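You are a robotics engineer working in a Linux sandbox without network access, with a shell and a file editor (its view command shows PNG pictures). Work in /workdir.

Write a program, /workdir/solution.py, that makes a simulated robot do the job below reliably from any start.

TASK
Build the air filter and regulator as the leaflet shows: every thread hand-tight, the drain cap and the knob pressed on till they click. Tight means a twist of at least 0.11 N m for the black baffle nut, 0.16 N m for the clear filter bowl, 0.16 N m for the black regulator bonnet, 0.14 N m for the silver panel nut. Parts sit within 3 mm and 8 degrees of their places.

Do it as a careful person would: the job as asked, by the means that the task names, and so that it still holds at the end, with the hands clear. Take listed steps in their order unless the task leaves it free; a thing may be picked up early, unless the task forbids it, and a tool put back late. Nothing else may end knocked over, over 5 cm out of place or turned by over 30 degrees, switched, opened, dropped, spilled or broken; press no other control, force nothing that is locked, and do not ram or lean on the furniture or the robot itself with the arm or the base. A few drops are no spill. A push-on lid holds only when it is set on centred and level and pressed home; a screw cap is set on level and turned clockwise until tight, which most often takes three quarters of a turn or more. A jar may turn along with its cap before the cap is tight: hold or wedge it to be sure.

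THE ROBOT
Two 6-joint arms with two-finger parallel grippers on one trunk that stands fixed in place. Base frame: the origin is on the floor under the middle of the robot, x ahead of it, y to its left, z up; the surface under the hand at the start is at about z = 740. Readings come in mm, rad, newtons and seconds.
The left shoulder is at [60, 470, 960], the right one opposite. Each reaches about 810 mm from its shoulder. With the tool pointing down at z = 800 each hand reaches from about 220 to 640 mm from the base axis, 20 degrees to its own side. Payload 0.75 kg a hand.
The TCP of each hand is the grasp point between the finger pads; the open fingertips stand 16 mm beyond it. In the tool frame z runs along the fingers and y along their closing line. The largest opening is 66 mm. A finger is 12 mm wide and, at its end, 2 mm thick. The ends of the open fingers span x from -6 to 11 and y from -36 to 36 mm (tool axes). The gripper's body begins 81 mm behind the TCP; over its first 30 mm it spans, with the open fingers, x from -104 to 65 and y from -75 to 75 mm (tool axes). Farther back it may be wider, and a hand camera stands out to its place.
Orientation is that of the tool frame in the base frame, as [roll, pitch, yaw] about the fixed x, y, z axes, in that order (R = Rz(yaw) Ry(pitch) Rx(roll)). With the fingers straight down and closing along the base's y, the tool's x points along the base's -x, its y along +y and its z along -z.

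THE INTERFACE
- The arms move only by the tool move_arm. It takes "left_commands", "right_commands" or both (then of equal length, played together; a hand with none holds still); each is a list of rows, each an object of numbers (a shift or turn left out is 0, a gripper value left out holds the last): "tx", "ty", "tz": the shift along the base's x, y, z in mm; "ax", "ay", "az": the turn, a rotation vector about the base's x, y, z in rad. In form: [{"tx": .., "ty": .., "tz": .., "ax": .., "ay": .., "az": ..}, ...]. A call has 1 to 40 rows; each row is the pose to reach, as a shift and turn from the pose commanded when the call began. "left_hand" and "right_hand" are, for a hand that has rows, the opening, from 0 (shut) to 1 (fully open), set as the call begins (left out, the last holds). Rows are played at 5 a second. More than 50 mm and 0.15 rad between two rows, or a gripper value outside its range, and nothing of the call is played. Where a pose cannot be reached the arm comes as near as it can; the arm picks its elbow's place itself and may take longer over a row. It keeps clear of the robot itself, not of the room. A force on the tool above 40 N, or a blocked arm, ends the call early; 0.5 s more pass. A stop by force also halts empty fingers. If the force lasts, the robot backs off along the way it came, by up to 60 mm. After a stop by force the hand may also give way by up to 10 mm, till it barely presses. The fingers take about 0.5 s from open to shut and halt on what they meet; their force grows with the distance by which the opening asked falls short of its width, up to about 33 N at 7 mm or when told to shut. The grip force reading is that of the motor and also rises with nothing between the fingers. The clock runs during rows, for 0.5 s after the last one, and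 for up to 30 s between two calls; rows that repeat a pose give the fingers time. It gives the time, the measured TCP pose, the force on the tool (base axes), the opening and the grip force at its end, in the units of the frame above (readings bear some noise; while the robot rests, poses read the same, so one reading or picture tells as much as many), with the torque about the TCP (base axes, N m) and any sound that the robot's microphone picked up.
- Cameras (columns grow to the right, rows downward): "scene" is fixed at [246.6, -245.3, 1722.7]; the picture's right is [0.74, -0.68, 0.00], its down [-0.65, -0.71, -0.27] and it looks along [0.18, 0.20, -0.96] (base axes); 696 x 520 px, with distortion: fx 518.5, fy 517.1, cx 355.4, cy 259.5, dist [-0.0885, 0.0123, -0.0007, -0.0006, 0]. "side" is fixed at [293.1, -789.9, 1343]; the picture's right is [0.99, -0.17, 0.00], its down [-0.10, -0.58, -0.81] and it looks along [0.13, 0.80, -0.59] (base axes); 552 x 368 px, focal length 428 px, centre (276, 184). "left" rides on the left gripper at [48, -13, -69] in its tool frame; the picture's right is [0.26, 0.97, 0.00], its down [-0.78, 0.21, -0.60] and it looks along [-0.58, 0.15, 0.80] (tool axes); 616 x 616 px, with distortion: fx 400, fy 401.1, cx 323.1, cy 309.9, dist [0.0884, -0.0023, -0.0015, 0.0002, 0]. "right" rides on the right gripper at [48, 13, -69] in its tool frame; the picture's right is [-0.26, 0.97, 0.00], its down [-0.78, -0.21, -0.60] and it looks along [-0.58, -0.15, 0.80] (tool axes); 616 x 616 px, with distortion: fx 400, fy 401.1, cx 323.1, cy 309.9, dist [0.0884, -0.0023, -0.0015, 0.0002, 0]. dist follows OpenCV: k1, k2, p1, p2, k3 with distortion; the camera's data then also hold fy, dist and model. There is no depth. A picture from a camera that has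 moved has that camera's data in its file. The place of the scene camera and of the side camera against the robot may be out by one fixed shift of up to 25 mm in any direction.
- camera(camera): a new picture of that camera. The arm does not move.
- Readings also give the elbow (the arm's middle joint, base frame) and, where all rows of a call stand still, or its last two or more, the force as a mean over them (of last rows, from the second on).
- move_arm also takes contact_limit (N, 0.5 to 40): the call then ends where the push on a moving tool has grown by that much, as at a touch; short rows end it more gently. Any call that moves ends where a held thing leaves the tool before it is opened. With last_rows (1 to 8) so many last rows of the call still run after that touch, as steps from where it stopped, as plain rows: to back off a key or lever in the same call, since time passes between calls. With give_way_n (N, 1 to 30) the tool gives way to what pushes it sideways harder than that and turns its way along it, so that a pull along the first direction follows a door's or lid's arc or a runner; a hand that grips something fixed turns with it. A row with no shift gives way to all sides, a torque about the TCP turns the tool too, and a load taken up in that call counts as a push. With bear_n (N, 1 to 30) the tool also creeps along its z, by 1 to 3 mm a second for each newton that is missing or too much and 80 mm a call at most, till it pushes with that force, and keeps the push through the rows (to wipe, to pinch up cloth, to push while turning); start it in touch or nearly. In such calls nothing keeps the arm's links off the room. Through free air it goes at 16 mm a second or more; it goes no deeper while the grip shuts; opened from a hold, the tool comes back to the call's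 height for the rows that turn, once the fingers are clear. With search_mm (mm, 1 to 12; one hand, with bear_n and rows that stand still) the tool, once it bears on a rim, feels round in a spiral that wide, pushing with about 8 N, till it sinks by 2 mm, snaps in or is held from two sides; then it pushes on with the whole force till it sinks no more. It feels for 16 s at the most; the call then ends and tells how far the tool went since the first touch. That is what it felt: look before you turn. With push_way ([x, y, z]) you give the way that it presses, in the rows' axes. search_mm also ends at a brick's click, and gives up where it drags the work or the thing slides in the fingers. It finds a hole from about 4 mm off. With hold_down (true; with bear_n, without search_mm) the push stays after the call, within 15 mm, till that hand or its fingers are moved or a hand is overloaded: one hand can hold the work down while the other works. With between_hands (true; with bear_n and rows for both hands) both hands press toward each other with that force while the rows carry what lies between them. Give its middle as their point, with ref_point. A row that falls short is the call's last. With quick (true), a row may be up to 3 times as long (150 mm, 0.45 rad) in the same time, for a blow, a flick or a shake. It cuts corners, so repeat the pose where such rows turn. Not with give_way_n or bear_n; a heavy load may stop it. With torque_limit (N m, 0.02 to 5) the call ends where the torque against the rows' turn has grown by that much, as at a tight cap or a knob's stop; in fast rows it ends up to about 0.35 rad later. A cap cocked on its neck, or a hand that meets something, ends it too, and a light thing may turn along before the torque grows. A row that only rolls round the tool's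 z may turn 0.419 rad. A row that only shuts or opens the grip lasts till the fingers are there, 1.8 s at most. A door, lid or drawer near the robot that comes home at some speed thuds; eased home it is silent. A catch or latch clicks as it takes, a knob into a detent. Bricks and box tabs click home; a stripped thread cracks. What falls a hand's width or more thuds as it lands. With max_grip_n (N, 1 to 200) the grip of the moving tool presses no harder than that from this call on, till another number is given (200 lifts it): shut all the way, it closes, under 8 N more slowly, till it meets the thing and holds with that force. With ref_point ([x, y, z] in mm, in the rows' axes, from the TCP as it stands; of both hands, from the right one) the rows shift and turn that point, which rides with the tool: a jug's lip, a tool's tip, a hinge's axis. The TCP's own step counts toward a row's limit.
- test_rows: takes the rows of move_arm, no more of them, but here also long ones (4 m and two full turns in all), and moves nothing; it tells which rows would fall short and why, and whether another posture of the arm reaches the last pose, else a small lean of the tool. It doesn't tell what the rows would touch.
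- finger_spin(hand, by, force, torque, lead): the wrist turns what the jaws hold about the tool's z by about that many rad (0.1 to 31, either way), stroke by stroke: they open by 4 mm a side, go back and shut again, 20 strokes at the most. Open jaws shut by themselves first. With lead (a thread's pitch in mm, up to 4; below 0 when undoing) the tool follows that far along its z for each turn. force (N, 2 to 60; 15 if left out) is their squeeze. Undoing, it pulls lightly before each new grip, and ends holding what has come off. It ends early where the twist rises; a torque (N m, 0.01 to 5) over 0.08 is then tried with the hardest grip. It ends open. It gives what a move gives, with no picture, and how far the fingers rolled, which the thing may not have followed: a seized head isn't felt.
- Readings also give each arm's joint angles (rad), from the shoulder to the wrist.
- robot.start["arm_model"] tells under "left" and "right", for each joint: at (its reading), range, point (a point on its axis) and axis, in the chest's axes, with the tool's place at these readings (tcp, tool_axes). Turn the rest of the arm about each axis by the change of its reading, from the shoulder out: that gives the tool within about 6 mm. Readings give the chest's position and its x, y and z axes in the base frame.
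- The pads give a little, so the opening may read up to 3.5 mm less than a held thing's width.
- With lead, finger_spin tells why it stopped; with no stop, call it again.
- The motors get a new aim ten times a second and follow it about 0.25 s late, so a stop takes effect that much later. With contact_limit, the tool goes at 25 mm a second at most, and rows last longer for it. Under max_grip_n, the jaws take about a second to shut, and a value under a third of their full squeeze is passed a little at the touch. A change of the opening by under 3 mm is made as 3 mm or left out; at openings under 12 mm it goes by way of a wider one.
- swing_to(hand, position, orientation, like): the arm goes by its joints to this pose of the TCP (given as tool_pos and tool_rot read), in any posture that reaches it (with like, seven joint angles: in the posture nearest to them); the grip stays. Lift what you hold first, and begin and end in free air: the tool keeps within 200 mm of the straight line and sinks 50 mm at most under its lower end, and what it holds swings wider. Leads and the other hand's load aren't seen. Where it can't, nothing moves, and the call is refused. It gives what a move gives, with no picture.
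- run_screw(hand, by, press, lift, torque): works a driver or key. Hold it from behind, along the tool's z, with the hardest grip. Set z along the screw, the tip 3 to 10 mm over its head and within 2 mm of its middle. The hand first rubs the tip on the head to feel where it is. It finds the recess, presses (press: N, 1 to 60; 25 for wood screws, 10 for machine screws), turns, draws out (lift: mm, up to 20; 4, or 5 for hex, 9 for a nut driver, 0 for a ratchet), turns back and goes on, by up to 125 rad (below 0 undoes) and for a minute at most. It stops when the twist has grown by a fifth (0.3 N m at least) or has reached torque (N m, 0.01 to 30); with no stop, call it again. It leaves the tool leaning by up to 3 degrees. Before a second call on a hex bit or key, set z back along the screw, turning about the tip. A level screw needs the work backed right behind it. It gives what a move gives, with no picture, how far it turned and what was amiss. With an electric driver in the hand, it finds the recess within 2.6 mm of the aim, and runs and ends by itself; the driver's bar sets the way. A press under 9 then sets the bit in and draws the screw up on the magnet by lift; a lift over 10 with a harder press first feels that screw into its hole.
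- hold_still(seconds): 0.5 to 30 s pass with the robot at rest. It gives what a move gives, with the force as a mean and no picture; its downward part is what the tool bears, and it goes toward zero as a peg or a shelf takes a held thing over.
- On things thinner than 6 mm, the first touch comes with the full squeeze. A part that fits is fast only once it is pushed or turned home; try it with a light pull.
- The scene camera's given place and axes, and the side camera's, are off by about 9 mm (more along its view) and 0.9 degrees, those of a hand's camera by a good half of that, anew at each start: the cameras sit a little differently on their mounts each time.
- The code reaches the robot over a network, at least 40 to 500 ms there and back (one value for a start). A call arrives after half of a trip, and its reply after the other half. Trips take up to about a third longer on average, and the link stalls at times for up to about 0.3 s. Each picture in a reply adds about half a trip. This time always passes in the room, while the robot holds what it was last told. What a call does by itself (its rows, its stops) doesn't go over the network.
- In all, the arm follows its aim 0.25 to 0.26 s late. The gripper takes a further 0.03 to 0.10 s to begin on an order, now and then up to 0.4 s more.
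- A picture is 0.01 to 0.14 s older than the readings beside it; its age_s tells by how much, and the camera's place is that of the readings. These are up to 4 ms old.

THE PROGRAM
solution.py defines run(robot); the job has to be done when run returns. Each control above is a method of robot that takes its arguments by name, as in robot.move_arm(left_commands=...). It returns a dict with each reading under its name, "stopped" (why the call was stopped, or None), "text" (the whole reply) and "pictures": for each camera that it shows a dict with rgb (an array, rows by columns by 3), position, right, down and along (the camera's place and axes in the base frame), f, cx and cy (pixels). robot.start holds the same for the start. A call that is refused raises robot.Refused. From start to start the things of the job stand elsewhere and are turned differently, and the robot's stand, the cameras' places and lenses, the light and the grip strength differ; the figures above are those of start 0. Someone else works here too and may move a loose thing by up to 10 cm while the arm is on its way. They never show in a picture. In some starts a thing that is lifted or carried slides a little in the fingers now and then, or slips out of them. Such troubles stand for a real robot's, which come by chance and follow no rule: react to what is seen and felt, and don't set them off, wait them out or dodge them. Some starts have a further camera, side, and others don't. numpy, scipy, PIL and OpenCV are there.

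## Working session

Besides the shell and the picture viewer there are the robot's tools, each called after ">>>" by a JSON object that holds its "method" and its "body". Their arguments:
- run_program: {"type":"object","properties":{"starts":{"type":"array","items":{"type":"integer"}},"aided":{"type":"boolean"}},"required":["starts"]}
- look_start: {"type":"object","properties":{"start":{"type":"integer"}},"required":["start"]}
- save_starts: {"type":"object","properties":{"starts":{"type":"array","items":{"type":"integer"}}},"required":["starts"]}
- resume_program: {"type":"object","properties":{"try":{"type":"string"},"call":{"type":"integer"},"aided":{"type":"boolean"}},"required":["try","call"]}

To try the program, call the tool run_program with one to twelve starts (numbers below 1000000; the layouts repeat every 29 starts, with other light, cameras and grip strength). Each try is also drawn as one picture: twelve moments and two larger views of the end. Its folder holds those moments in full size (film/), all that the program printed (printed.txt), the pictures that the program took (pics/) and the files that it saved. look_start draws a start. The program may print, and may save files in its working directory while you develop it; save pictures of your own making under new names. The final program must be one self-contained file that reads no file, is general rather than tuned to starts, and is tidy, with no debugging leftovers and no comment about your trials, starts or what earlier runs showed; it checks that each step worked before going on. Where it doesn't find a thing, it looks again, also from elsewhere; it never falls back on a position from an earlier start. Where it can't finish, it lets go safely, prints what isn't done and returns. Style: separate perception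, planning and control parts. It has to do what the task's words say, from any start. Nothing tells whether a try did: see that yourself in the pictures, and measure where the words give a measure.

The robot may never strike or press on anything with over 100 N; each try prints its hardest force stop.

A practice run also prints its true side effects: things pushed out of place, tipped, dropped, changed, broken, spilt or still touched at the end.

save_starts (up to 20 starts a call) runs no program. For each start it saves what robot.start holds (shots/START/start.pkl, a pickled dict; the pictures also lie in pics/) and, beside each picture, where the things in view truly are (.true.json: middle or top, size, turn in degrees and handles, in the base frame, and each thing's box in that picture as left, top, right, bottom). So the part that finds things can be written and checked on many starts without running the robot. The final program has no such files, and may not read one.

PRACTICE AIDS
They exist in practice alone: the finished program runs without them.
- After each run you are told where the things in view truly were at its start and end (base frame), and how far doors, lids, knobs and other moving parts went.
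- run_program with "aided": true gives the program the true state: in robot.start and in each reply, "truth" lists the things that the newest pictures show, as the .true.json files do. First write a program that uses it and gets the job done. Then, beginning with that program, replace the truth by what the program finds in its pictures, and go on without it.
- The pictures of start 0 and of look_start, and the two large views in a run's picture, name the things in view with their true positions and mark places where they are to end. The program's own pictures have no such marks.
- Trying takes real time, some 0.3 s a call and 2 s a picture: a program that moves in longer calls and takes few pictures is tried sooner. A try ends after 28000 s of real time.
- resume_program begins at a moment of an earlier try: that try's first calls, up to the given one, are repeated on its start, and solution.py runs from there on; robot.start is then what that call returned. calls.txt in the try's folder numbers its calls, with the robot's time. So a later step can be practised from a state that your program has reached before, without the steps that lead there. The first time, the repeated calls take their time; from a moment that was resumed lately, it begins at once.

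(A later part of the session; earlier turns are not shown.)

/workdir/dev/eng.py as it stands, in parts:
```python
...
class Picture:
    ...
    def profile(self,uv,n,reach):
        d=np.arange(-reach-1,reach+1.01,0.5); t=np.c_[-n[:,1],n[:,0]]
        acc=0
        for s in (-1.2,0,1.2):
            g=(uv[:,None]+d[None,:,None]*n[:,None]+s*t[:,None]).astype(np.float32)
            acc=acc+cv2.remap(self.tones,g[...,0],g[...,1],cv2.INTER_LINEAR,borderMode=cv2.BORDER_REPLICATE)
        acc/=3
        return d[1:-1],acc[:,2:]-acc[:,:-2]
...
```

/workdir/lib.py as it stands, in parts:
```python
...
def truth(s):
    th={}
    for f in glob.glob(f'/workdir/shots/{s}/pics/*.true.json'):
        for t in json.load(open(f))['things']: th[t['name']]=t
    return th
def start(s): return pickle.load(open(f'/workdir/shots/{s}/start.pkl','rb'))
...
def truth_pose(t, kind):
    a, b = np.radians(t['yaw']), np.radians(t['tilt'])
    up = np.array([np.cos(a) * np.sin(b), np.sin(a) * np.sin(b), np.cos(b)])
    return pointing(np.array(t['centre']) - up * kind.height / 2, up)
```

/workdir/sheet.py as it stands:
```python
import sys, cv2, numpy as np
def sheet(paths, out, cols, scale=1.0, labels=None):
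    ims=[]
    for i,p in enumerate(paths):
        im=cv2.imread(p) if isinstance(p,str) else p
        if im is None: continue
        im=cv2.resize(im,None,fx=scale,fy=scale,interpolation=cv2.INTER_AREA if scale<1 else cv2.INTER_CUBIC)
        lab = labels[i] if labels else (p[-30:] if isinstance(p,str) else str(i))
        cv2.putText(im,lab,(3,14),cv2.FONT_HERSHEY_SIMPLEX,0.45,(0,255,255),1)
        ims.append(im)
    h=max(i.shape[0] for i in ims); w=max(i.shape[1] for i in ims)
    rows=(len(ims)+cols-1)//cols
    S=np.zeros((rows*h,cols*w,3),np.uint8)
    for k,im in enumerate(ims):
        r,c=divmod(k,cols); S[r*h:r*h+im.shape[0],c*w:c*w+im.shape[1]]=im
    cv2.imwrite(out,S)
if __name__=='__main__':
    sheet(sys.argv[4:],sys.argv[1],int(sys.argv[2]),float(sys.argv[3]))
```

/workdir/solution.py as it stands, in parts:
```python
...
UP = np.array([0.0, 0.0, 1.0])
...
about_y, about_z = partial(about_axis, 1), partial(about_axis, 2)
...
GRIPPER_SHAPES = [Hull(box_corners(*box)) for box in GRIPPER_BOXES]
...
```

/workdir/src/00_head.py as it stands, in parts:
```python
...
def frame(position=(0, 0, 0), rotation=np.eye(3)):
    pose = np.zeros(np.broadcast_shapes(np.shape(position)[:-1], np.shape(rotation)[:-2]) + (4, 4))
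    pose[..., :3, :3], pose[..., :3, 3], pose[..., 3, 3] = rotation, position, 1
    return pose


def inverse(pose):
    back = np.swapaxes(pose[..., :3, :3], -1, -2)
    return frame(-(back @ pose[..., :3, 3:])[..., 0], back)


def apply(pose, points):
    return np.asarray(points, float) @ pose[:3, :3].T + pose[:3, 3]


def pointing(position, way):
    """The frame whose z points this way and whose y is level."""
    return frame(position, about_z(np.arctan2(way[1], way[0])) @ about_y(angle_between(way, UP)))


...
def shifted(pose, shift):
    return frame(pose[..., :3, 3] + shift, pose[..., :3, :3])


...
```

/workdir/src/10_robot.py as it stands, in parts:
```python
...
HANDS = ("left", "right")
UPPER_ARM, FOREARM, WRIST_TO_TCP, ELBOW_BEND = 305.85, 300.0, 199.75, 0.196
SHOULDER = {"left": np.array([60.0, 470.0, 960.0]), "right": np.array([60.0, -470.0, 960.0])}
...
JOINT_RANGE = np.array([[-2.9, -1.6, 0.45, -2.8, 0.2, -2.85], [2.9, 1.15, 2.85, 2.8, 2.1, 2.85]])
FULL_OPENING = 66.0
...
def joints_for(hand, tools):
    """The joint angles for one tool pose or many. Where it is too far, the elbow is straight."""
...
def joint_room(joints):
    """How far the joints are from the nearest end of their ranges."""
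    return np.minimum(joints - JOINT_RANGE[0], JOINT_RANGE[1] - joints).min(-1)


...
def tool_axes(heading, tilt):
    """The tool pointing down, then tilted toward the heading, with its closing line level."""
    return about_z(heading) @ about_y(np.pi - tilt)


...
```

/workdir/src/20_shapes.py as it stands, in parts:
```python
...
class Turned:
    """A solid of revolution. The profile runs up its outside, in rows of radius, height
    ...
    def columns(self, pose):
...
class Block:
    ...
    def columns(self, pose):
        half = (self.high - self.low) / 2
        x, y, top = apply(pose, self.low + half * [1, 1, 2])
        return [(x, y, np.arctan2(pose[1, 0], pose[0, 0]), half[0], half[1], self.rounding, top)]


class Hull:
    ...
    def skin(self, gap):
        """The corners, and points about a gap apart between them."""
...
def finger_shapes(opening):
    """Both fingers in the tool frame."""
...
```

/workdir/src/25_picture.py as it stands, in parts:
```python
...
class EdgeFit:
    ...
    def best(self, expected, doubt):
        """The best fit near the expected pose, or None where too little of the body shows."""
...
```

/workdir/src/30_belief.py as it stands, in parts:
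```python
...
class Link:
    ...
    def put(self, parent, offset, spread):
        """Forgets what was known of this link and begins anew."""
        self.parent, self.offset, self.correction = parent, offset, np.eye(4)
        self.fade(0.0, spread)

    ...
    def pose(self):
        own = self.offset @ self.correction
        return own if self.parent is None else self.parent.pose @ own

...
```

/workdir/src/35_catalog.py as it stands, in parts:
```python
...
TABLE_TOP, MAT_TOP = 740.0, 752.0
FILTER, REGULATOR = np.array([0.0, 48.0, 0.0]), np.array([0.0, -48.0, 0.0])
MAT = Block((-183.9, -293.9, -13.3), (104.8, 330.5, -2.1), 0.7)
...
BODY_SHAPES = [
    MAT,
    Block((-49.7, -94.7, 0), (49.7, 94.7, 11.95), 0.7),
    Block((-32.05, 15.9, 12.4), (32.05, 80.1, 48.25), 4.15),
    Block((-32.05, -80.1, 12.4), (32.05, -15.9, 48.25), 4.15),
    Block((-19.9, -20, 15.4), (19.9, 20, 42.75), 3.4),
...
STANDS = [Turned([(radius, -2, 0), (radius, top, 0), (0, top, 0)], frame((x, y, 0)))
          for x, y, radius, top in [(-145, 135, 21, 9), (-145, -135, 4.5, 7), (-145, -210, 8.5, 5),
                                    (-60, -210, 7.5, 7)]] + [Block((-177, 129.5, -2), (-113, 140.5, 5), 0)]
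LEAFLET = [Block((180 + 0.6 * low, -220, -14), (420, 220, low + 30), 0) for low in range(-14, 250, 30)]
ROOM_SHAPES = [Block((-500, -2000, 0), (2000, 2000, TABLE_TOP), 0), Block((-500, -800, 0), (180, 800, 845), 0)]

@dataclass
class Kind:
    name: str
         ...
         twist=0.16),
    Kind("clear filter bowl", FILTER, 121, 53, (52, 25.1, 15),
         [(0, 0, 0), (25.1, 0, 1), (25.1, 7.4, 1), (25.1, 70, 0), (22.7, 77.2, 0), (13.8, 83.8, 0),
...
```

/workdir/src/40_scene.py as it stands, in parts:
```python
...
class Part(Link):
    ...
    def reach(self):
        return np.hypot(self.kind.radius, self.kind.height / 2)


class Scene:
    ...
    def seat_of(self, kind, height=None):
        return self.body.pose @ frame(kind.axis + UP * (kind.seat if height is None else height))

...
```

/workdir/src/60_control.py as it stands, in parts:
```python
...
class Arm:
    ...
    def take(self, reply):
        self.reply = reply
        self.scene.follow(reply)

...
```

```bash
cd /workdir && python3 - <<'E'
p='/workdir/src/35_catalog.py'; s=open(p).read()
a=s.index('@dataclass\nclass Kind')
s=s[:a]+'''@dataclass(eq=False)
class Kind:
    name: str
    axis: np.ndarray     # of the filter or of the regulator
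    entry: float         # height of its bottom where it first meets what guides it
    seat: float          # height of its bottom when it is home
    squeeze: float
    holds: list          # height and radius where it is pinched, and how deep in the fingers
    profile: list
    twist: float = 0.0   # that makes its thread tight
    clicks: bool = False

    def __post_init__(self):
        self.shape = Turned(self.profile)
        self.radius, self.height = self.shape.profile.max(0)


KINDS = [
    Kind("small valve spring", REGULATOR, 62.2, 50, 8, [(18, 6.15, 2)],
         [(4.7, 0, 0), (5.55, 0, 0), (6.15, 0.6, 1), (6.15, 21.4, 1), (5.55, 22, 0), (5.2, 22, 0),
          (4.7, 21.4, 1), (4.7, 0, 0)]),
    Kind("red bowl seal", FILTER, 62.2, 48.2, 6, [(2.8, 25.1, 0)],
         [(22.1, 1, 1), (23.1, 0, 0), (24.1, 0, 1), (25.1, 1, 1), (25.1, 4.2, 1), (24.1, 5.2, 0),
          (23.1, 5.2, 0), (22.1, 4.2, 1), (22.1, 1, 0)]),
    Kind("brass poppet", REGULATOR, 72, 63.5, 8, [(13, 7.5, 2)],
         [(0, 0, 0), (3.9, 0, 1), (3.9, 8.5, 0), (7.5, 8.5, 1), (7.5, 15, 1), (7.5, 17.2, 1),
          (2.4, 17.2, 1), (2.4, 29.4, 1), (1.8, 30, 0), (0, 30, 0)]),
    Kind("white swirl vane", FILTER, 116.2, 62.2, 8, [(6.5, 16.5, 2)],
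         [(3.65, 0, 0), (16.55, 0, 1), (16.55, 11.8, 1), (15.05, 11.8, 1), (8.9, 11.8, 1),
          (3.65, 11.8, 1), (3.65, 0, 0)]),
    Kind("white valve seat", REGULATOR, 93.5, 62.2, 8, [(12, 14.1, 3)],
         [(2.95, 0, 0), (14.1, 0, 1), (14.1, 22.1, 1), (13.2, 23, 1), (2.95, 23, 1), (2.95, 0, 0)]),
    Kind("bronze filter element", FILTER, 116.2, 74.2, 8, [(17, 13, 4)],
         [(3.6, 0, 0), (12, 0, 1), (13, 1, 1), (13, 31.2, 1), (12, 32.2, 1), (4.6, 32.2, 0),
          (3.6, 31.2, 1), (3.6, 0, 0)]),
    Kind("black diaphragm", REGULATOR, 93.5, 85.2, 8, [(8.5, 6.9, 1.5)],
         [(0, 0, 0), (19.35, 0, 1), (19.35, 1.5, 1), (15, 1.5, 1), (15, 3, 1), (6.9, 3, 1),
          (6.9, 12.6, 1), (5.45, 14, 1), (0, 14, 0)]),
    Kind("black baffle nut", FILTER, 116.2, 106.2, 15, [(8.5, 11.05, 2)],
         [(3.3, 0, 0), (17.05, 0, 1), (17.05, 2.5, 1), (11.05, 2.5, 1), (11.05, 14.5, 1),
          (3.3, 14.5, 1), (3.3, 0, 0)], twist=0.11),
    Kind("green main spring", REGULATOR, 100, 89, 8, [(20, 10.8, 4)],
         [(7.75, 0, 0), (9.8, 0, 0), (10.8, 1.2, 1), (10.8, 30.7, 1), (9.5, 32, 0), (8.75, 32, 0),
          (7.75, 30.7, 1), (7.75, 0, 0)]),
    Kind("steel spring button", REGULATOR, 121, 115, 8, [(11, 11.05, 1.5)],
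         [(0, 0, 0), (7, 0, 0), (7, 6.2, 0), (11.05, 6.2, 1), (11.05, 14.3, 1), (10.05, 15.3, 1),
          (3, 15.3, 1), (0, 13.3, 0)]),
    Kind("black regulator bonnet", REGULATOR, 130, 48.2, 25, [(40, 25.6, 8), (76, 15.2, 6)],
         [(0, 45, 0), (22.5, 45, 0), (22.5, 0, 1), (25.6, 0, 1), (25.6, 48.5, 1), (20, 52.6, 1),
          (15.5, 52.6, 0), (15.5, 63, 0), (15.2, 63, 0), (15.2, 87.5, 1), (13.7, 89, 1), (0, 89, 0)],
         twist=0.16),
    Kind("clear filter bowl", FILTER, 121, 53, 15, [(58, 25.1, 6)],
         [(0, 0, 0), (25.1, 0, 1), (25.1, 7.4, 1), (25.1, 70, 0), (22.7, 77.2, 0), (13.8, 83.8, 0),
          (4.45, 85.7, 1), (4.45, 95, 1), (3.45, 96, 1), (1.5, 96, 1), (0, 96, 0)], twist=0.16),
    Kind("silver panel nut", REGULATOR, 137.2, 101, 15, [(5.5, 23.2, 1)],
         [(16.3, 0, 1), (23.2, 0, 1), (23.2, 8.8, 1), (22.35, 9.6, 1), (17.15, 9.6, 1),
          (16.3, 8.8, 1), (16.3, 0, 0)], twist=0.14),
    Kind("black bowl guard", FILTER, 135, 48.2, 10, [(54, 28.4, 3)],
         [(25.85, 0, 1), (28.4, 0, 1), (28.4, 60, 1), (25.85, 60, 1), (25.85, 0, 0)]),
    Kind("blue adjusting knob", REGULATOR, 137.2, 115, 15, [(17, 21.2, 4)],
         [(0, 0, 0), (21.1, 0, 1), (21.1, 28, 1), (19, 31, 1), (0, 31, 0)], clicks=True),
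    Kind("orange drain cap", FILTER, 149, 139, 15, [(8, 8.7, 2)],
         [(0, 0, 0), (8.6, 0, 1), (8.6, 14, 1), (7.6, 15, 1), (0, 15, 0)], clicks=True),
]
'''
open(p,'w').write(s)
E
cat > src/50_planning.py <<'E'


# =====================================================================================
# Planning: where the gripper has room, and how a part gets from where it is to its seat
# =====================================================================================

TILTS = np.radians(np.arange(-150, 151, 5))
SPINS = np.radians(np.arange(0, 360, 10))
FINGER_GAP = 7.0
LONGEST_REACH = 596.0


class Obstacles:
    """The room, the body and the known parts, as upright columns."""

    def __init__(self, scene, without=None):
        things = [(ROOM_SHAPES, np.eye(4)), (BODY_SHAPES + STANDS + LEAFLET, scene.body.pose)]
        things += [(part.shapes, part.pose) for part in scene.parts if part.known and part is not without]
        self.columns = np.array([column for shapes, pose in things for shape in shapes
                                 for column in shape.columns(pose)], np.float32)

    @staticmethod
    def beside(columns, points):
        x, y, heading, length, width, rounding, _ = columns.T
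        dx, dy = points[..., :1] - x, points[..., 1:2] - y
        along = np.abs(dx * np.cos(heading) + dy * np.sin(heading)) - length + rounding
        across = np.abs(dy * np.cos(heading) - dx * np.sin(heading)) - width + rounding
        return np.hypot(np.maximum(along, 0), np.maximum(across, 0)) - rounding

    def distance(self, points):
        """How far each point is from the nearest column, up to 30 mm."""
        points, nearest = points.astype(np.float32), np.full(points.shape[:-1], 30, np.float32)
        middle = points.reshape(-1, 3).mean(0)
        spread = np.linalg.norm(points[..., :2] - middle[:2], axis=-1).max()
        for column in self.columns[self.beside(self.columns, middle) < spread + 30]:
            low = points[..., 2] < column[6] + 30
            beside, above = self.beside(column, points[low])[:, 0], points[low][:, 2] - column[6]
            nearest[low] = np.minimum(nearest[low], np.where(
                beside > 0, np.hypot(beside, np.maximum(above, 0)), above))
        return nearest

    def level(self, points, radius):
        """The top of whatever stands within the radius of each point."""
        return np.where(self.beside(self.columns, points) < radius, self.columns[:, 6], 0).max(-1)


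@lru_cache(maxsize=None)
def gripper_skin(hand, opening):
    """Points on the gripper, and how much room each wants."""
    fingers = [shape.skin(9) for shape in finger_shapes(opening)]
    points = np.vstack(fingers + [shape.skin(14) for shape in GRIPPER_SHAPES[hand]])
    points = points[points[:, 2] > -150]
    return points, np.clip(0.06 * (17 - points[:, 2]), 0.2, 5)


def crowding(obstacles, hand, opening, tools):
    """The cost of having the gripper in each of these poses."""
    points, wanted = gripper_skin(hand, round(opening))
    room = obstacles.distance(points @ np.swapaxes(tools[:, :3, :3], 1, 2) + tools[:, None, :3, 3]) - wanted
    tips = points[:, 2] > 10
    cost = 2 * np.exp(-room[:, ~tips].min(1) / 4) + np.exp(-room[:, tips].min(1) / 1.5)
    return np.where(room.min(1) > 0, cost, np.inf)


def strain(angles):
    """The cost of an arm's posture: it is least sure when stretched, or with its wrist wound up."""
    cost = (6 * np.maximum(1.05 - angles[..., 2], 0) ** 2 + 4 * np.maximum(0.5 - angles[..., 4], 0) ** 2
            + 0.05 * (angles[..., 3] ** 2 + angles[..., 5] ** 2))
    return np.where(joint_room(angles) > 0, cost, np.inf)


def raised(hand, tool, height):
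    """The tool at this height, drawn toward the shoulder if it would be out of reach."""
    tool = shifted(tool, UP * (height - tool[2, 3]))
    wrist = tool[:3, 3] - tool[:3, 2] * WRIST_TO_TCP - SHOULDER[hand]
    share = np.sqrt(LONGEST_REACH ** 2 - wrist[2] ** 2) / np.hypot(wrist[0], wrist[1])
    return shifted(tool, wrist * [1, 1, 0] * min(share - 1, 0))


@dataclass
class Grasp:
    """The pinch lies on the part's axis. The tool leans from that axis by the tilt, toward the spin."""
    hand: str
    hold: tuple
    tilt: float
    spin: float

    @property
    def width(self):
        return 2 * self.hold[1]

    @property
    def opening(self):
        return min(self.width + 2 * FINGER_GAP, FULL_OPENING)

    @property
    def pinch(self):
        return np.array([3.3, 0, 17 - self.hold[2]])

    @property
    def tool(self):
        """In the part's frame."""
        return frame(UP * self.hold[0], tool_axes(self.spin, self.tilt)) @ frame(-self.pinch)


class Access:
    """How well a part in some pose can be taken or left: costs and best spins by hand, hold and tilt."""

    def __init__(self, scene, obstacles, kind, pose, lift=40.0, tilts=(-3, 3)):
        self.kind, self.pose = kind, pose
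        self.costs = np.full((len(HANDS), len(kind.holds), len(TILTS), len(SPINS)), np.inf)
        tilt, spin = np.meshgrid(TILTS, SPINS, indexing="ij")
        for (i, hand), (j, hold) in product(enumerate(HANDS), enumerate(kind.holds)):
            grasps = Grasp(hand, hold, tilt, spin)
            tools = pose @ grasps.tool
            lean, slope = np.arccos(np.clip(-tools[..., 2, 2], -1, 1)), np.abs(tools[..., 2, 1])
            fit = (lean < 1.1) & (slope < 0.35) & (tilt > tilts[0]) & (tilt < tilts[1])
            tools = tools[fit]
            angles_for = scene.hands[hand].angles_for
            cost = (np.maximum(strain(angles_for(tools)), strain(angles_for(shifted(tools, lift * UP))))
                    + lean[fit] ** 2 + 10 * slope[fit] ** 2)
            open_ = np.isfinite(cost)
            if open_.any():
                cost[open_] += crowding(obstacles, hand, grasps.opening, tools[open_])
            self.costs[i, j][fit] = cost
        self.best = self.costs.min(-1)

    def grasp(self, index):
        hand, hold, tilt = index
        return Grasp(HANDS[hand], self.kind.holds[hold], TILTS[tilt], SPINS[self.costs[index].argmin()])


class Transfer:
    """One carry: the best way to take a part from one pose and leave it in another."""

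    EFFORT = 1.5

    def __init__(self, source, goal):
        costs = source.best + goal.best
        index = np.unravel_index(costs.argmin(), costs.shape)
        self.cost = costs[index] + self.EFFORT
        self.take, self.leave, self.goal = source.grasp(index), goal.grasp(index), goal


def free_spots(scene, obstacles, radius, count):
    """Roomy places on the mat, well apart."""
    grid = np.array(list(product(np.arange(-160, 90, 12), np.arange(-270, 310, 12), [0])))
    grid = apply(scene.body.pose, grid[(grid > MAT.low + radius + 8)[:, :2].all(1)
                                       & (grid < MAT.high - radius - 8)[:, :2].all(1)])
    grid[:, 2] = MAT_TOP
    standing = obstacles.columns[obstacles.columns[:, 6] > MAT_TOP + 2]
    room, spots = obstacles.beside(standing, grid).min(1), []
    while len(spots) < count and room.max() > radius + 12:
        spots.append(grid[room.argmax()])
        room[np.linalg.norm(grid - spots[-1], axis=1) < 70] = 0
    return spots


def plan_route(scene, part):
    """The carries that bring a part to its seat: at once, or by way of places on the mat."""
    kind, obstacles = part.kind, Obstacles(scene, without=part)
    access = partial(Access, scene, obstacles, kind)
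    here = access(part.pose)
    seat = access(scene.seat_of(kind), lift=kind.entry - kind.seat + 15, tilts=(-0.01, 0.9))

    def cost(route):
        return sum(transfer.cost for transfer in route)

    routes = [[Transfer(here, seat)]]
    if cost(routes[0]) > 7:
        stands = [access(frame(spot)) for spot in free_spots(scene, obstacles, kind.radius, 7)]
        routes += [[Transfer(here, stand), Transfer(stand, seat)] for stand in stands]
        if min(map(cost, routes)) > 12:
            for spot, heading in product(free_spots(scene, obstacles, part.reach, 4), SPINS[::4]):
                way = about_z(heading)[:, 0]
                bed = access(pointing(spot + UP * kind.radius - way * kind.height / 2, way))
                routes += [[Transfer(here, bed), Transfer(bed, stand), Transfer(stand, seat)] for stand in stands]
    route = min(routes, key=cost)
    return route if np.isfinite(cost(route)) else None
E
cat > dev/plan1.py <<'E'
from lib import *
def setup(s):
    t=truth(s); sc=Scene(start(s)); o=np.array(t['clear filter bowl']['centre'][:2])-[540,190]
    sc.body.put(None,frame((490+o[0],-15+o[1],754)),0)
    for p in sc.parts: p.put(None,truth_pose(t[p.kind.name],p.kind),0); p.known=True
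    return sc,o
def sweep(starts,thr=6.5):
  for s in starts:
    sc,o=setup(s); out=[]; t0=time.time()
    for p in sc.parts:
        r=plan_route(sc,p); nm=p.kind.name.split()[-2][:2]+p.kind.name.split()[-1][:4]
        if r is None: out.append(nm+':NONE')
        elif len(r)>1 or r[0].cost>thr: out.append(nm+':'+'>'.join('%s%d/%.0f'%(x.take.hand[0],round(np.degrees(x.take.tilt)),x.cost) for x in r))
        p.put(None,sc.seat_of(p.kind),0)
    print(s,o,'%.0fs'%(time.time()-t0),' '.join(out),flush=True)
E
(cat dev/plan1.py; echo "sweep(range(0,29,2))") | python3 - > /tmp/a.txt & (cat dev/plan1.py; echo "sweep(range(1,29,2))") | python3 - ; wait; cat /tmp/a.txt
```

```text
1 [ 0. 50.] 4s 
3 [   0. -100.] 4s 
5 [50.  0.] 8s panut:NONE
7 [0. 0.] 13s rebonn:r90/2>l-50/3>r20/2
9 [0. 0.] 15s maspri:NONE spbutt:NONE
11 [0. 0.] 12s panut:NONE
13 [0. 0.] 4s 
15 [0. 0.] 7s rebonn:r60/3>r20/2
17 [50.  0.] 3s 
19 [0. 0.] 16s rebonn:NONE
21 [50.  0.] 4s 
23 [  0. -50.] 9s banut:NONE
25 [50.  0.] 9s panut:NONE
27 [50.  0.] 8s maspri:NONE
0 [  0. -50.] 4s 
2 [ 0. 50.] 6s vaspri:r60/5>r20/2
4 [-50.   0.] 4s 
6 [50. 50.] 11s rebonn:r100/2>l-50/3>r35/2
8 [   0. -100.] 4s 
10 [  50. -100.] 15s bldiap:NONE rebonn:r90/2>l45/3>r15/2
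12 [0. 0.] 5s 
14 [ 0. 50.] 4s 
16 [  50. -100.] 16s bldiap:NONE rebonn:r115/2>l45/3>r15/2
18 [  0. -50.] 4s 
20 [  0. -50.] 10s brpopp:r95/2>l-50/4>r5/2 bldiap:l30/3>r5/2
22 [  0. -50.] 10s banut:NONE
24 [  0. -50.] 11s panut:NONE
26 [  0. -50.] 11s panut:NONE
28 [ 0. 50.] 11s panut:NONE
```

```bash
cd /workdir && (cat dev/plan1.py; cat <<'E'
for s,nm in ((5,'panel'),(9,'main'),(10,'diaph'),(11,'panel'),(16,'diaph'),(19,'bonnet'),(22,'baffle'),(23,'baffle'),(24,'panel'),(25,'panel'),(26,'panel'),(27,'main'),(28,'panel')):
    sc,o=setup(s); p=[p for p in sc.parts if nm in p.kind.name][0]; ob=Obstacles(sc,p)
    a=Access(sc,ob,p.kind,p.pose); i=np.unravel_index(a.best.argmin(),a.best.shape); g=a.grasp(i)
    D=[int(np.hypot(*(p.middle-SHOULDER[h])[:2])) for h in HANDS]
    near=[(q.kind.name.split()[-1],(q.middle-p.middle)[:2].round()) for q in sc.parts if q is not p and np.linalg.norm(q.middle-p.middle)<100]
    print(s,nm,apply(inverse(sc.body.pose),p.middle).round(),p.pose[:3,2].round(2),D,'%.1f'%a.best.min(),g.hand,round(np.degrees(g.tilt)),round(np.degrees(g.spin)),near)
E
) | python3 -
```

```text
5 panel [91. -3.  3.] [0. 0. 1.] [751, 728] inf left -150 0 []
9 main [80. 29. 14.] [0. 0. 1.] [684, 703] 3.3 right -35 240 [('nut', array([20., 52.]))]
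10 diaph [89. 29.  5.] [0. 0. 1.] [795, 686] inf left -150 0 []
11 panel [101. -12.   3.] [0. 0. 1.] [727, 691] inf left -150 0 []
16 diaph [93. 70.  5.] [0. 0. 1.] [770, 713] inf left -150 0 []
19 bonnet [116.  10.  13.] [ 0.97 -0.24  0.02] [723, 717] inf left -150 0 []
22 baffle [115.  15.   1.] [-0.07  0.5   0.87] [753, 688] inf left -150 0 [('knob', array([-14., -82.]))]
23 baffle [113.  50.   2.] [ 0.39 -0.42  0.82] [728, 708] inf left -150 0 [('nut', array([ 36., -67.]))]
24 panel [114. -59.   0.] [-0.29  0.26  0.92] [805, 644] inf left -150 0 []
25 panel [134. -93.  -9.] [0. 0. 1.] [843, 712] inf left -150 0 [('knob', array([-46., -75.]))]
26 panel [114. -23.   0.] [0.27 0.31 0.91] [779, 664] 1.5 right 55 10 []
27 main [-102. -359.   -3.] [-1.   -0.02  0.  ] [924, 390] inf left -150 0 [('seat', array([-43.,  74.])), ('bonnet', array([ 29., -18.]))]
28 panel [121.  -3.  -2.] [ 0.18 -0.25  0.95] [703, 745] inf left -150 0 []
```

```bash
cd /workdir && (cat dev/plan1.py; cat <<'E'
JOINT_RANGE[:,5]=[-3.0,3.0]; JOINT_RANGE[:,3]=[-3,3]
for s,nm in ((5,'panel'),(9,'main'),(10,'diaph'),(11,'panel'),(16,'diaph'),(19,'bonnet'),(22,'baffle'),(23,'baffle'),(24,'panel'),(25,'panel'),(26,'panel'),(27,'main'),(28,'panel')):
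    sc,o=setup(s); p=[p for p in sc.parts if nm in p.kind.name][0]; ob=Obstacles(sc,p); res=[]
    tilt,spin=np.meshgrid(np.radians(np.arange(-150,151,2.5)),np.radians(np.arange(0,360,3)),indexing='ij')
    for h in HANDS:
      for hold in p.kind.holds:
        g=Grasp(h,hold,tilt,spin); T=p.pose@g.tool; q=joints_for(h,T); ok=(joint_room(q)>0)&(T[...,2,2]<-.3)
        if not ok.any(): continue
        pts,w=gripper_skin(h,round(g.opening)); TT=T[ok]
        d=ob.distance(pts@np.swapaxes(TT[:,:3,:3],1,2)+TT[:,None,:3,3]); tips=pts[:,2]>-5
        room=d[:,~tips].min(1); tr=d[:,tips].min(1); sc_=np.minimum(room,tr*3+5)
        for sg in (1,-1):
            m=sg*tilt[ok]>0
            if m.any():
                i=np.where(m,sc_,-99).argmax(); res.append('%s t%d s%d room %.1f tip %.1f el %.2f q6 %.2f sl %.2f'%(h[0],np.degrees(tilt[ok][i]),np.degrees(spin[ok][i]),room[i],tr[i],q[ok][i,2],q[ok][i,5],TT[i,2,1])) if sc_[i]>-8 else None
    print(s,nm,' | '.join(res))
E
) | python3 -
```

```text
5 panel 
9 main l t27 s327 room 1.5 tip 14.8 el 0.65 q6 0.23 sl 0.00 | l t-27 s156 room 2.5 tip 14.0 el 0.67 q6 -2.68 sl 0.00 | r t42 s69 room -4.0 tip 10.2 el 0.79 q6 -0.94 sl 0.00 | r t-37 s239 room 3.6 tip 12.1 el 0.80 q6 2.56 sl 0.00
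10 diaph r t29 s24 room -3.0 tip 5.4 el 0.74 q6 0.29 sl 0.00 | r t-29 s237 room 4.0 tip 4.5 el 0.70 q6 2.51 sl 0.00
11 panel r t32 s45 room -0.1 tip 2.9 el 0.79 q6 -0.16 sl 0.00 | r t-29 s207 room 4.3 tip 2.2 el 0.73 q6 -2.77 sl 0.00
16 diaph 
19 bonnet l t125 s318 room -7.6 tip -2.5 el 0.92 q6 -0.21 sl -0.67
22 baffle r t62 s339 room -4.1 tip -3.1 el 0.75 q6 -1.15 sl -0.18 | r t-70 s162 room -7.4 tip -4.0 el 0.82 q6 1.71 sl 0.15
23 baffle l t90 s354 room -6.3 tip 1.9 el 0.93 q6 -1.20 sl -0.06 | r t45 s63 room 3.5 tip 1.5 el 0.78 q6 0.29 sl 0.51 | r t-50 s230 room 3.8 tip 3.8 el 0.79 q6 -2.31 sl -0.45
24 panel r t-14 s51 room -6.8 tip -2.2 el 0.82 q6 -2.33 sl 0.30
25 panel r t45 s225 room 3.7 tip -0.7 el 0.87 q6 -0.75 sl 0.00 | r t-40 s36 room -4.9 tip -2.6 el 0.84 q6 2.90 sl 0.00
26 panel r t65 s24 room 14.7 tip 4.4 el 0.83 q6 -1.21 sl 0.17 | r t-62 s204 room 9.8 tip 3.4 el 0.81 q6 1.98 sl -0.17
27 main 
28 panel l t59 s357 room 3.8 tip -2.1 el 0.84 q6 -0.81 sl -0.02 | l t-59 s174 room -3.6 tip -2.8 el 0.84 q6 2.22 sl 0.03
```

```bash
cd /workdir && (cat dev/plan1.py; cat <<'E'
JOINT_RANGE[:,5]=[-3.0,3.0]; JOINT_RANGE[:,3]=[-3,3]
lean,head,roll=[a.ravel() for a in np.meshgrid(np.radians(np.arange(20,66,3.)),np.radians(np.arange(-80,81,8)),np.radians(np.arange(0,360,12)),indexing='ij')]
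R=tool_axes(head,lean)@about_z(roll)
for s,nm in ((5,'panel'),(10,'diaph'),(11,'panel'),(16,'diaph'),(19,'bonnet'),(22,'baffle'),(23,'baffle'),(24,'panel'),(25,'panel'),(28,'panel')):
    sc,o=setup(s); p=[p for p in sc.parts if nm in p.kind.name][0]; ob=Obstacles(sc,p); res=[]
    for h in HANDS:
      for op in (0,26):
        T=frame(p.middle+UP*2,R)@frame((-2.3,0,-15)); q=joints_for(h,T); ok=joint_room(q)>0
        if not ok.any(): continue
        pts,w=gripper_skin(h,op); TT=T[ok]; pts=pts[pts[:,2]<-5]
        room=ob.distance(pts@np.swapaxes(TT[:,:3,:3],1,2)+TT[:,None,:3,3]).min(1)
        i=(np.minimum(room,12)-4*np.abs(TT[:,2,1])).argmax()
        if room[i]>-3: res.append('%s op%d lean%d h%d roll%d room %.1f el %.2f sl %.2f n%d'%(h[0],op,*np.degrees([lean[ok][i],head[ok][i],roll[ok][i]]).round(),room[i],q[ok][i,2],TT[i,2,1],(room>5).sum()))
    print(s,nm,' | '.join(res))
E
) | python3 -
```

```text
5 panel 
10 diaph r op0 lean32 h56 roll48 room 13.9 el 0.73 sl 0.39 n23 | r op26 lean32 h56 roll48 room 13.9 el 0.73 sl 0.39 n17
11 panel r op0 lean41 h72 roll204 room 12.3 el 0.82 sl -0.27 n114 | r op26 lean32 h56 roll216 room 11.7 el 0.77 sl -0.31 n71
16 diaph r op0 lean38 h40 roll204 room 0.1 el 0.78 sl -0.25 n0 | r op26 lean41 h48 roll216 room 2.1 el 0.83 sl -0.39 n0
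19 bonnet l op0 lean44 h-48 roll288 room 12.2 el 0.81 sl -0.66 n12 | l op26 lean44 h-48 roll288 room 12.2 el 0.81 sl -0.66 n11 | r op0 lean47 h64 roll192 room 10.7 el 0.82 sl -0.15 n27 | r op26 lean47 h64 roll192 room 10.7 el 0.82 sl -0.15 n27
22 baffle r op0 lean29 h48 roll168 room 12.9 el 0.73 sl 0.10 n97 | r op26 lean32 h56 roll348 room 12.2 el 0.75 sl -0.11 n60
23 baffle l op0 lean50 h-48 roll336 room 5.5 el 0.89 sl -0.31 n1 | l op26 lean50 h-48 roll336 room 5.5 el 0.89 sl -0.31 n1 | r op0 lean47 h64 roll72 room 10.4 el 0.86 sl 0.70 n7 | r op26 lean47 h64 roll0 room 5.6 el 0.86 sl 0.00 n5
24 panel r op0 lean20 h-8 roll180 room 12.9 el 0.67 sl 0.00 n1767 | r op26 lean20 h-8 roll180 room 12.9 el 0.67 sl 0.00 n1494
25 panel r op0 lean41 h24 roll192 room 5.6 el 0.85 sl -0.14 n4 | r op26 lean47 h16 roll12 room 2.4 el 0.91 sl 0.15 n0
28 panel l op0 lean35 h-40 roll300 room 11.7 el 0.75 sl -0.50 n14 | l op26 lean38 h-56 roll180 room 7.7 el 0.80 sl 0.00 n4
```

```bash
cd /workdir && sed -i 's/^JOINT_RANGE = .*/JOINT_RANGE = np.array([[-2.9, -1.6, 0.45, -2.9, 0.2, -3.0], [2.9, 1.205, 2.85, 2.9, 2.1, 3.0]])/' src/10_robot.py && (cat dev/plan1.py; cat <<'E'
lean,head,roll=[a.ravel() for a in np.meshgrid(np.radians(np.arange(16,60,2.)),np.radians(np.arange(-85,86,5)),np.radians(np.arange(0,360,10)),indexing='ij')]
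R=tool_axes(head,lean)@about_z(roll)
def best(ob,pt,op,mask=None,zmin=-5):
    out=(-99,'')
    for h in HANDS:
        T=frame(pt,R)@frame((-2.3,0,-15)); q=joints_for(h,T); ok=joint_room(q)>0
        if mask is not None: ok&=mask
        if not ok.any(): continue
        pts,w=gripper_skin(h,op); TT=T[ok]; pts=pts[pts[:,2]<zmin]
        room=ob.distance(pts@np.swapaxes(TT[:,:3,:3],1,2)+TT[:,None,:3,3]).min(1); i=room.argmax()
        out=max(out,(round(float(room[i]),1),'%s %d/%d/%d'%(h[0],*np.degrees([lean[ok][i],head[ok][i],roll[ok][i]]).round())))
    return out
for s,nm in ((5,'panel'),(9,'main'),(10,'diaph'),(11,'panel'),(16,'diaph'),(19,'bonnet'),(22,'baffle'),(23,'baffle'),(25,'panel'),(28,'panel')):
    sc,o=setup(s); p=[p for p in sc.parts if nm in p.kind.name][0]; ob=Obstacles(sc,p); hold=p.kind.holds[0]; c=apply(p.pose,UP*hold[0]); op=int(min(66,2*hold[1]+10))
    skew=np.abs(R[:,:,1]@p.pose[:3,2])
    r=[best(ob,c,op,skew<.05),best(ob,c,op,skew<.26),best(ob,c,op,skew<.45)]
    top={'panel':(20,9.6),'diaph':(16,3),'baffle':(9,14.5),'main':(9,32),'bonnet':(25,20)}[nm]
    d=max(best(ob,apply(p.pose,(top[0]*np.cos(a),top[0]*np.sin(a),top[1]))+UP*2,0) for a in np.arange(8)*np.pi/4)
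    print(s,nm,r,'press',d,flush=True)
E
) | python3 -
```

```text
5 panel [(-12.6, 'r 42/35/180'), (-5.0, 'r 42/40/200'), (-0.7, 'r 42/45/210')] press (6.6, 'r 52/60/270')
9 main [(8.6, 'r 34/65/180'), (12.7, 'l 26/-60/330'), (18.8, 'l 28/-70/120')] press (30.0, 'l 34/-85/30')
10 diaph [(7.4, 'r 30/60/180'), (9.0, 'r 26/45/210'), (15.7, 'r 30/55/50')] press (16.8, 'r 30/55/60')
11 panel [(6.0, 'r 28/30/180'), (10.2, 'r 28/45/210'), (10.2, 'r 28/45/210')] press (25.0, 'r 30/60/270')
16 diaph [(-6.1, 'r 36/45/0'), (0.7, 'r 36/40/200'), (7.3, 'r 36/50/220')] press (8.3, 'r 40/55/240')
19 bonnet [(7.8, 'r 36/50/70'), (12.6, 'r 36/35/40'), (12.6, 'r 36/35/40')] press (30.0, 'r 30/45/40')
22 baffle [(9.8, 'r 26/45/150'), (14.6, 'r 30/60/350'), (14.6, 'r 30/60/350')] press (29.0, 'r 26/35/40')
23 baffle [(9.6, 'r 34/45/230'), (9.6, 'r 34/45/230'), (12.1, 'r 46/70/10')] press (25.3, 'r 36/65/70')
25 panel [(3.7, 'r 40/45/0'), (4.7, 'r 42/50/10'), (4.7, 'r 42/50/10')] press (13.0, 'r 30/25/10')
28 panel [(8.4, 'l 36/-55/0'), (11.6, 'l 46/-70/340'), (11.6, 'l 46/-70/340')] press (26.1, 'l 26/-45/300')
```

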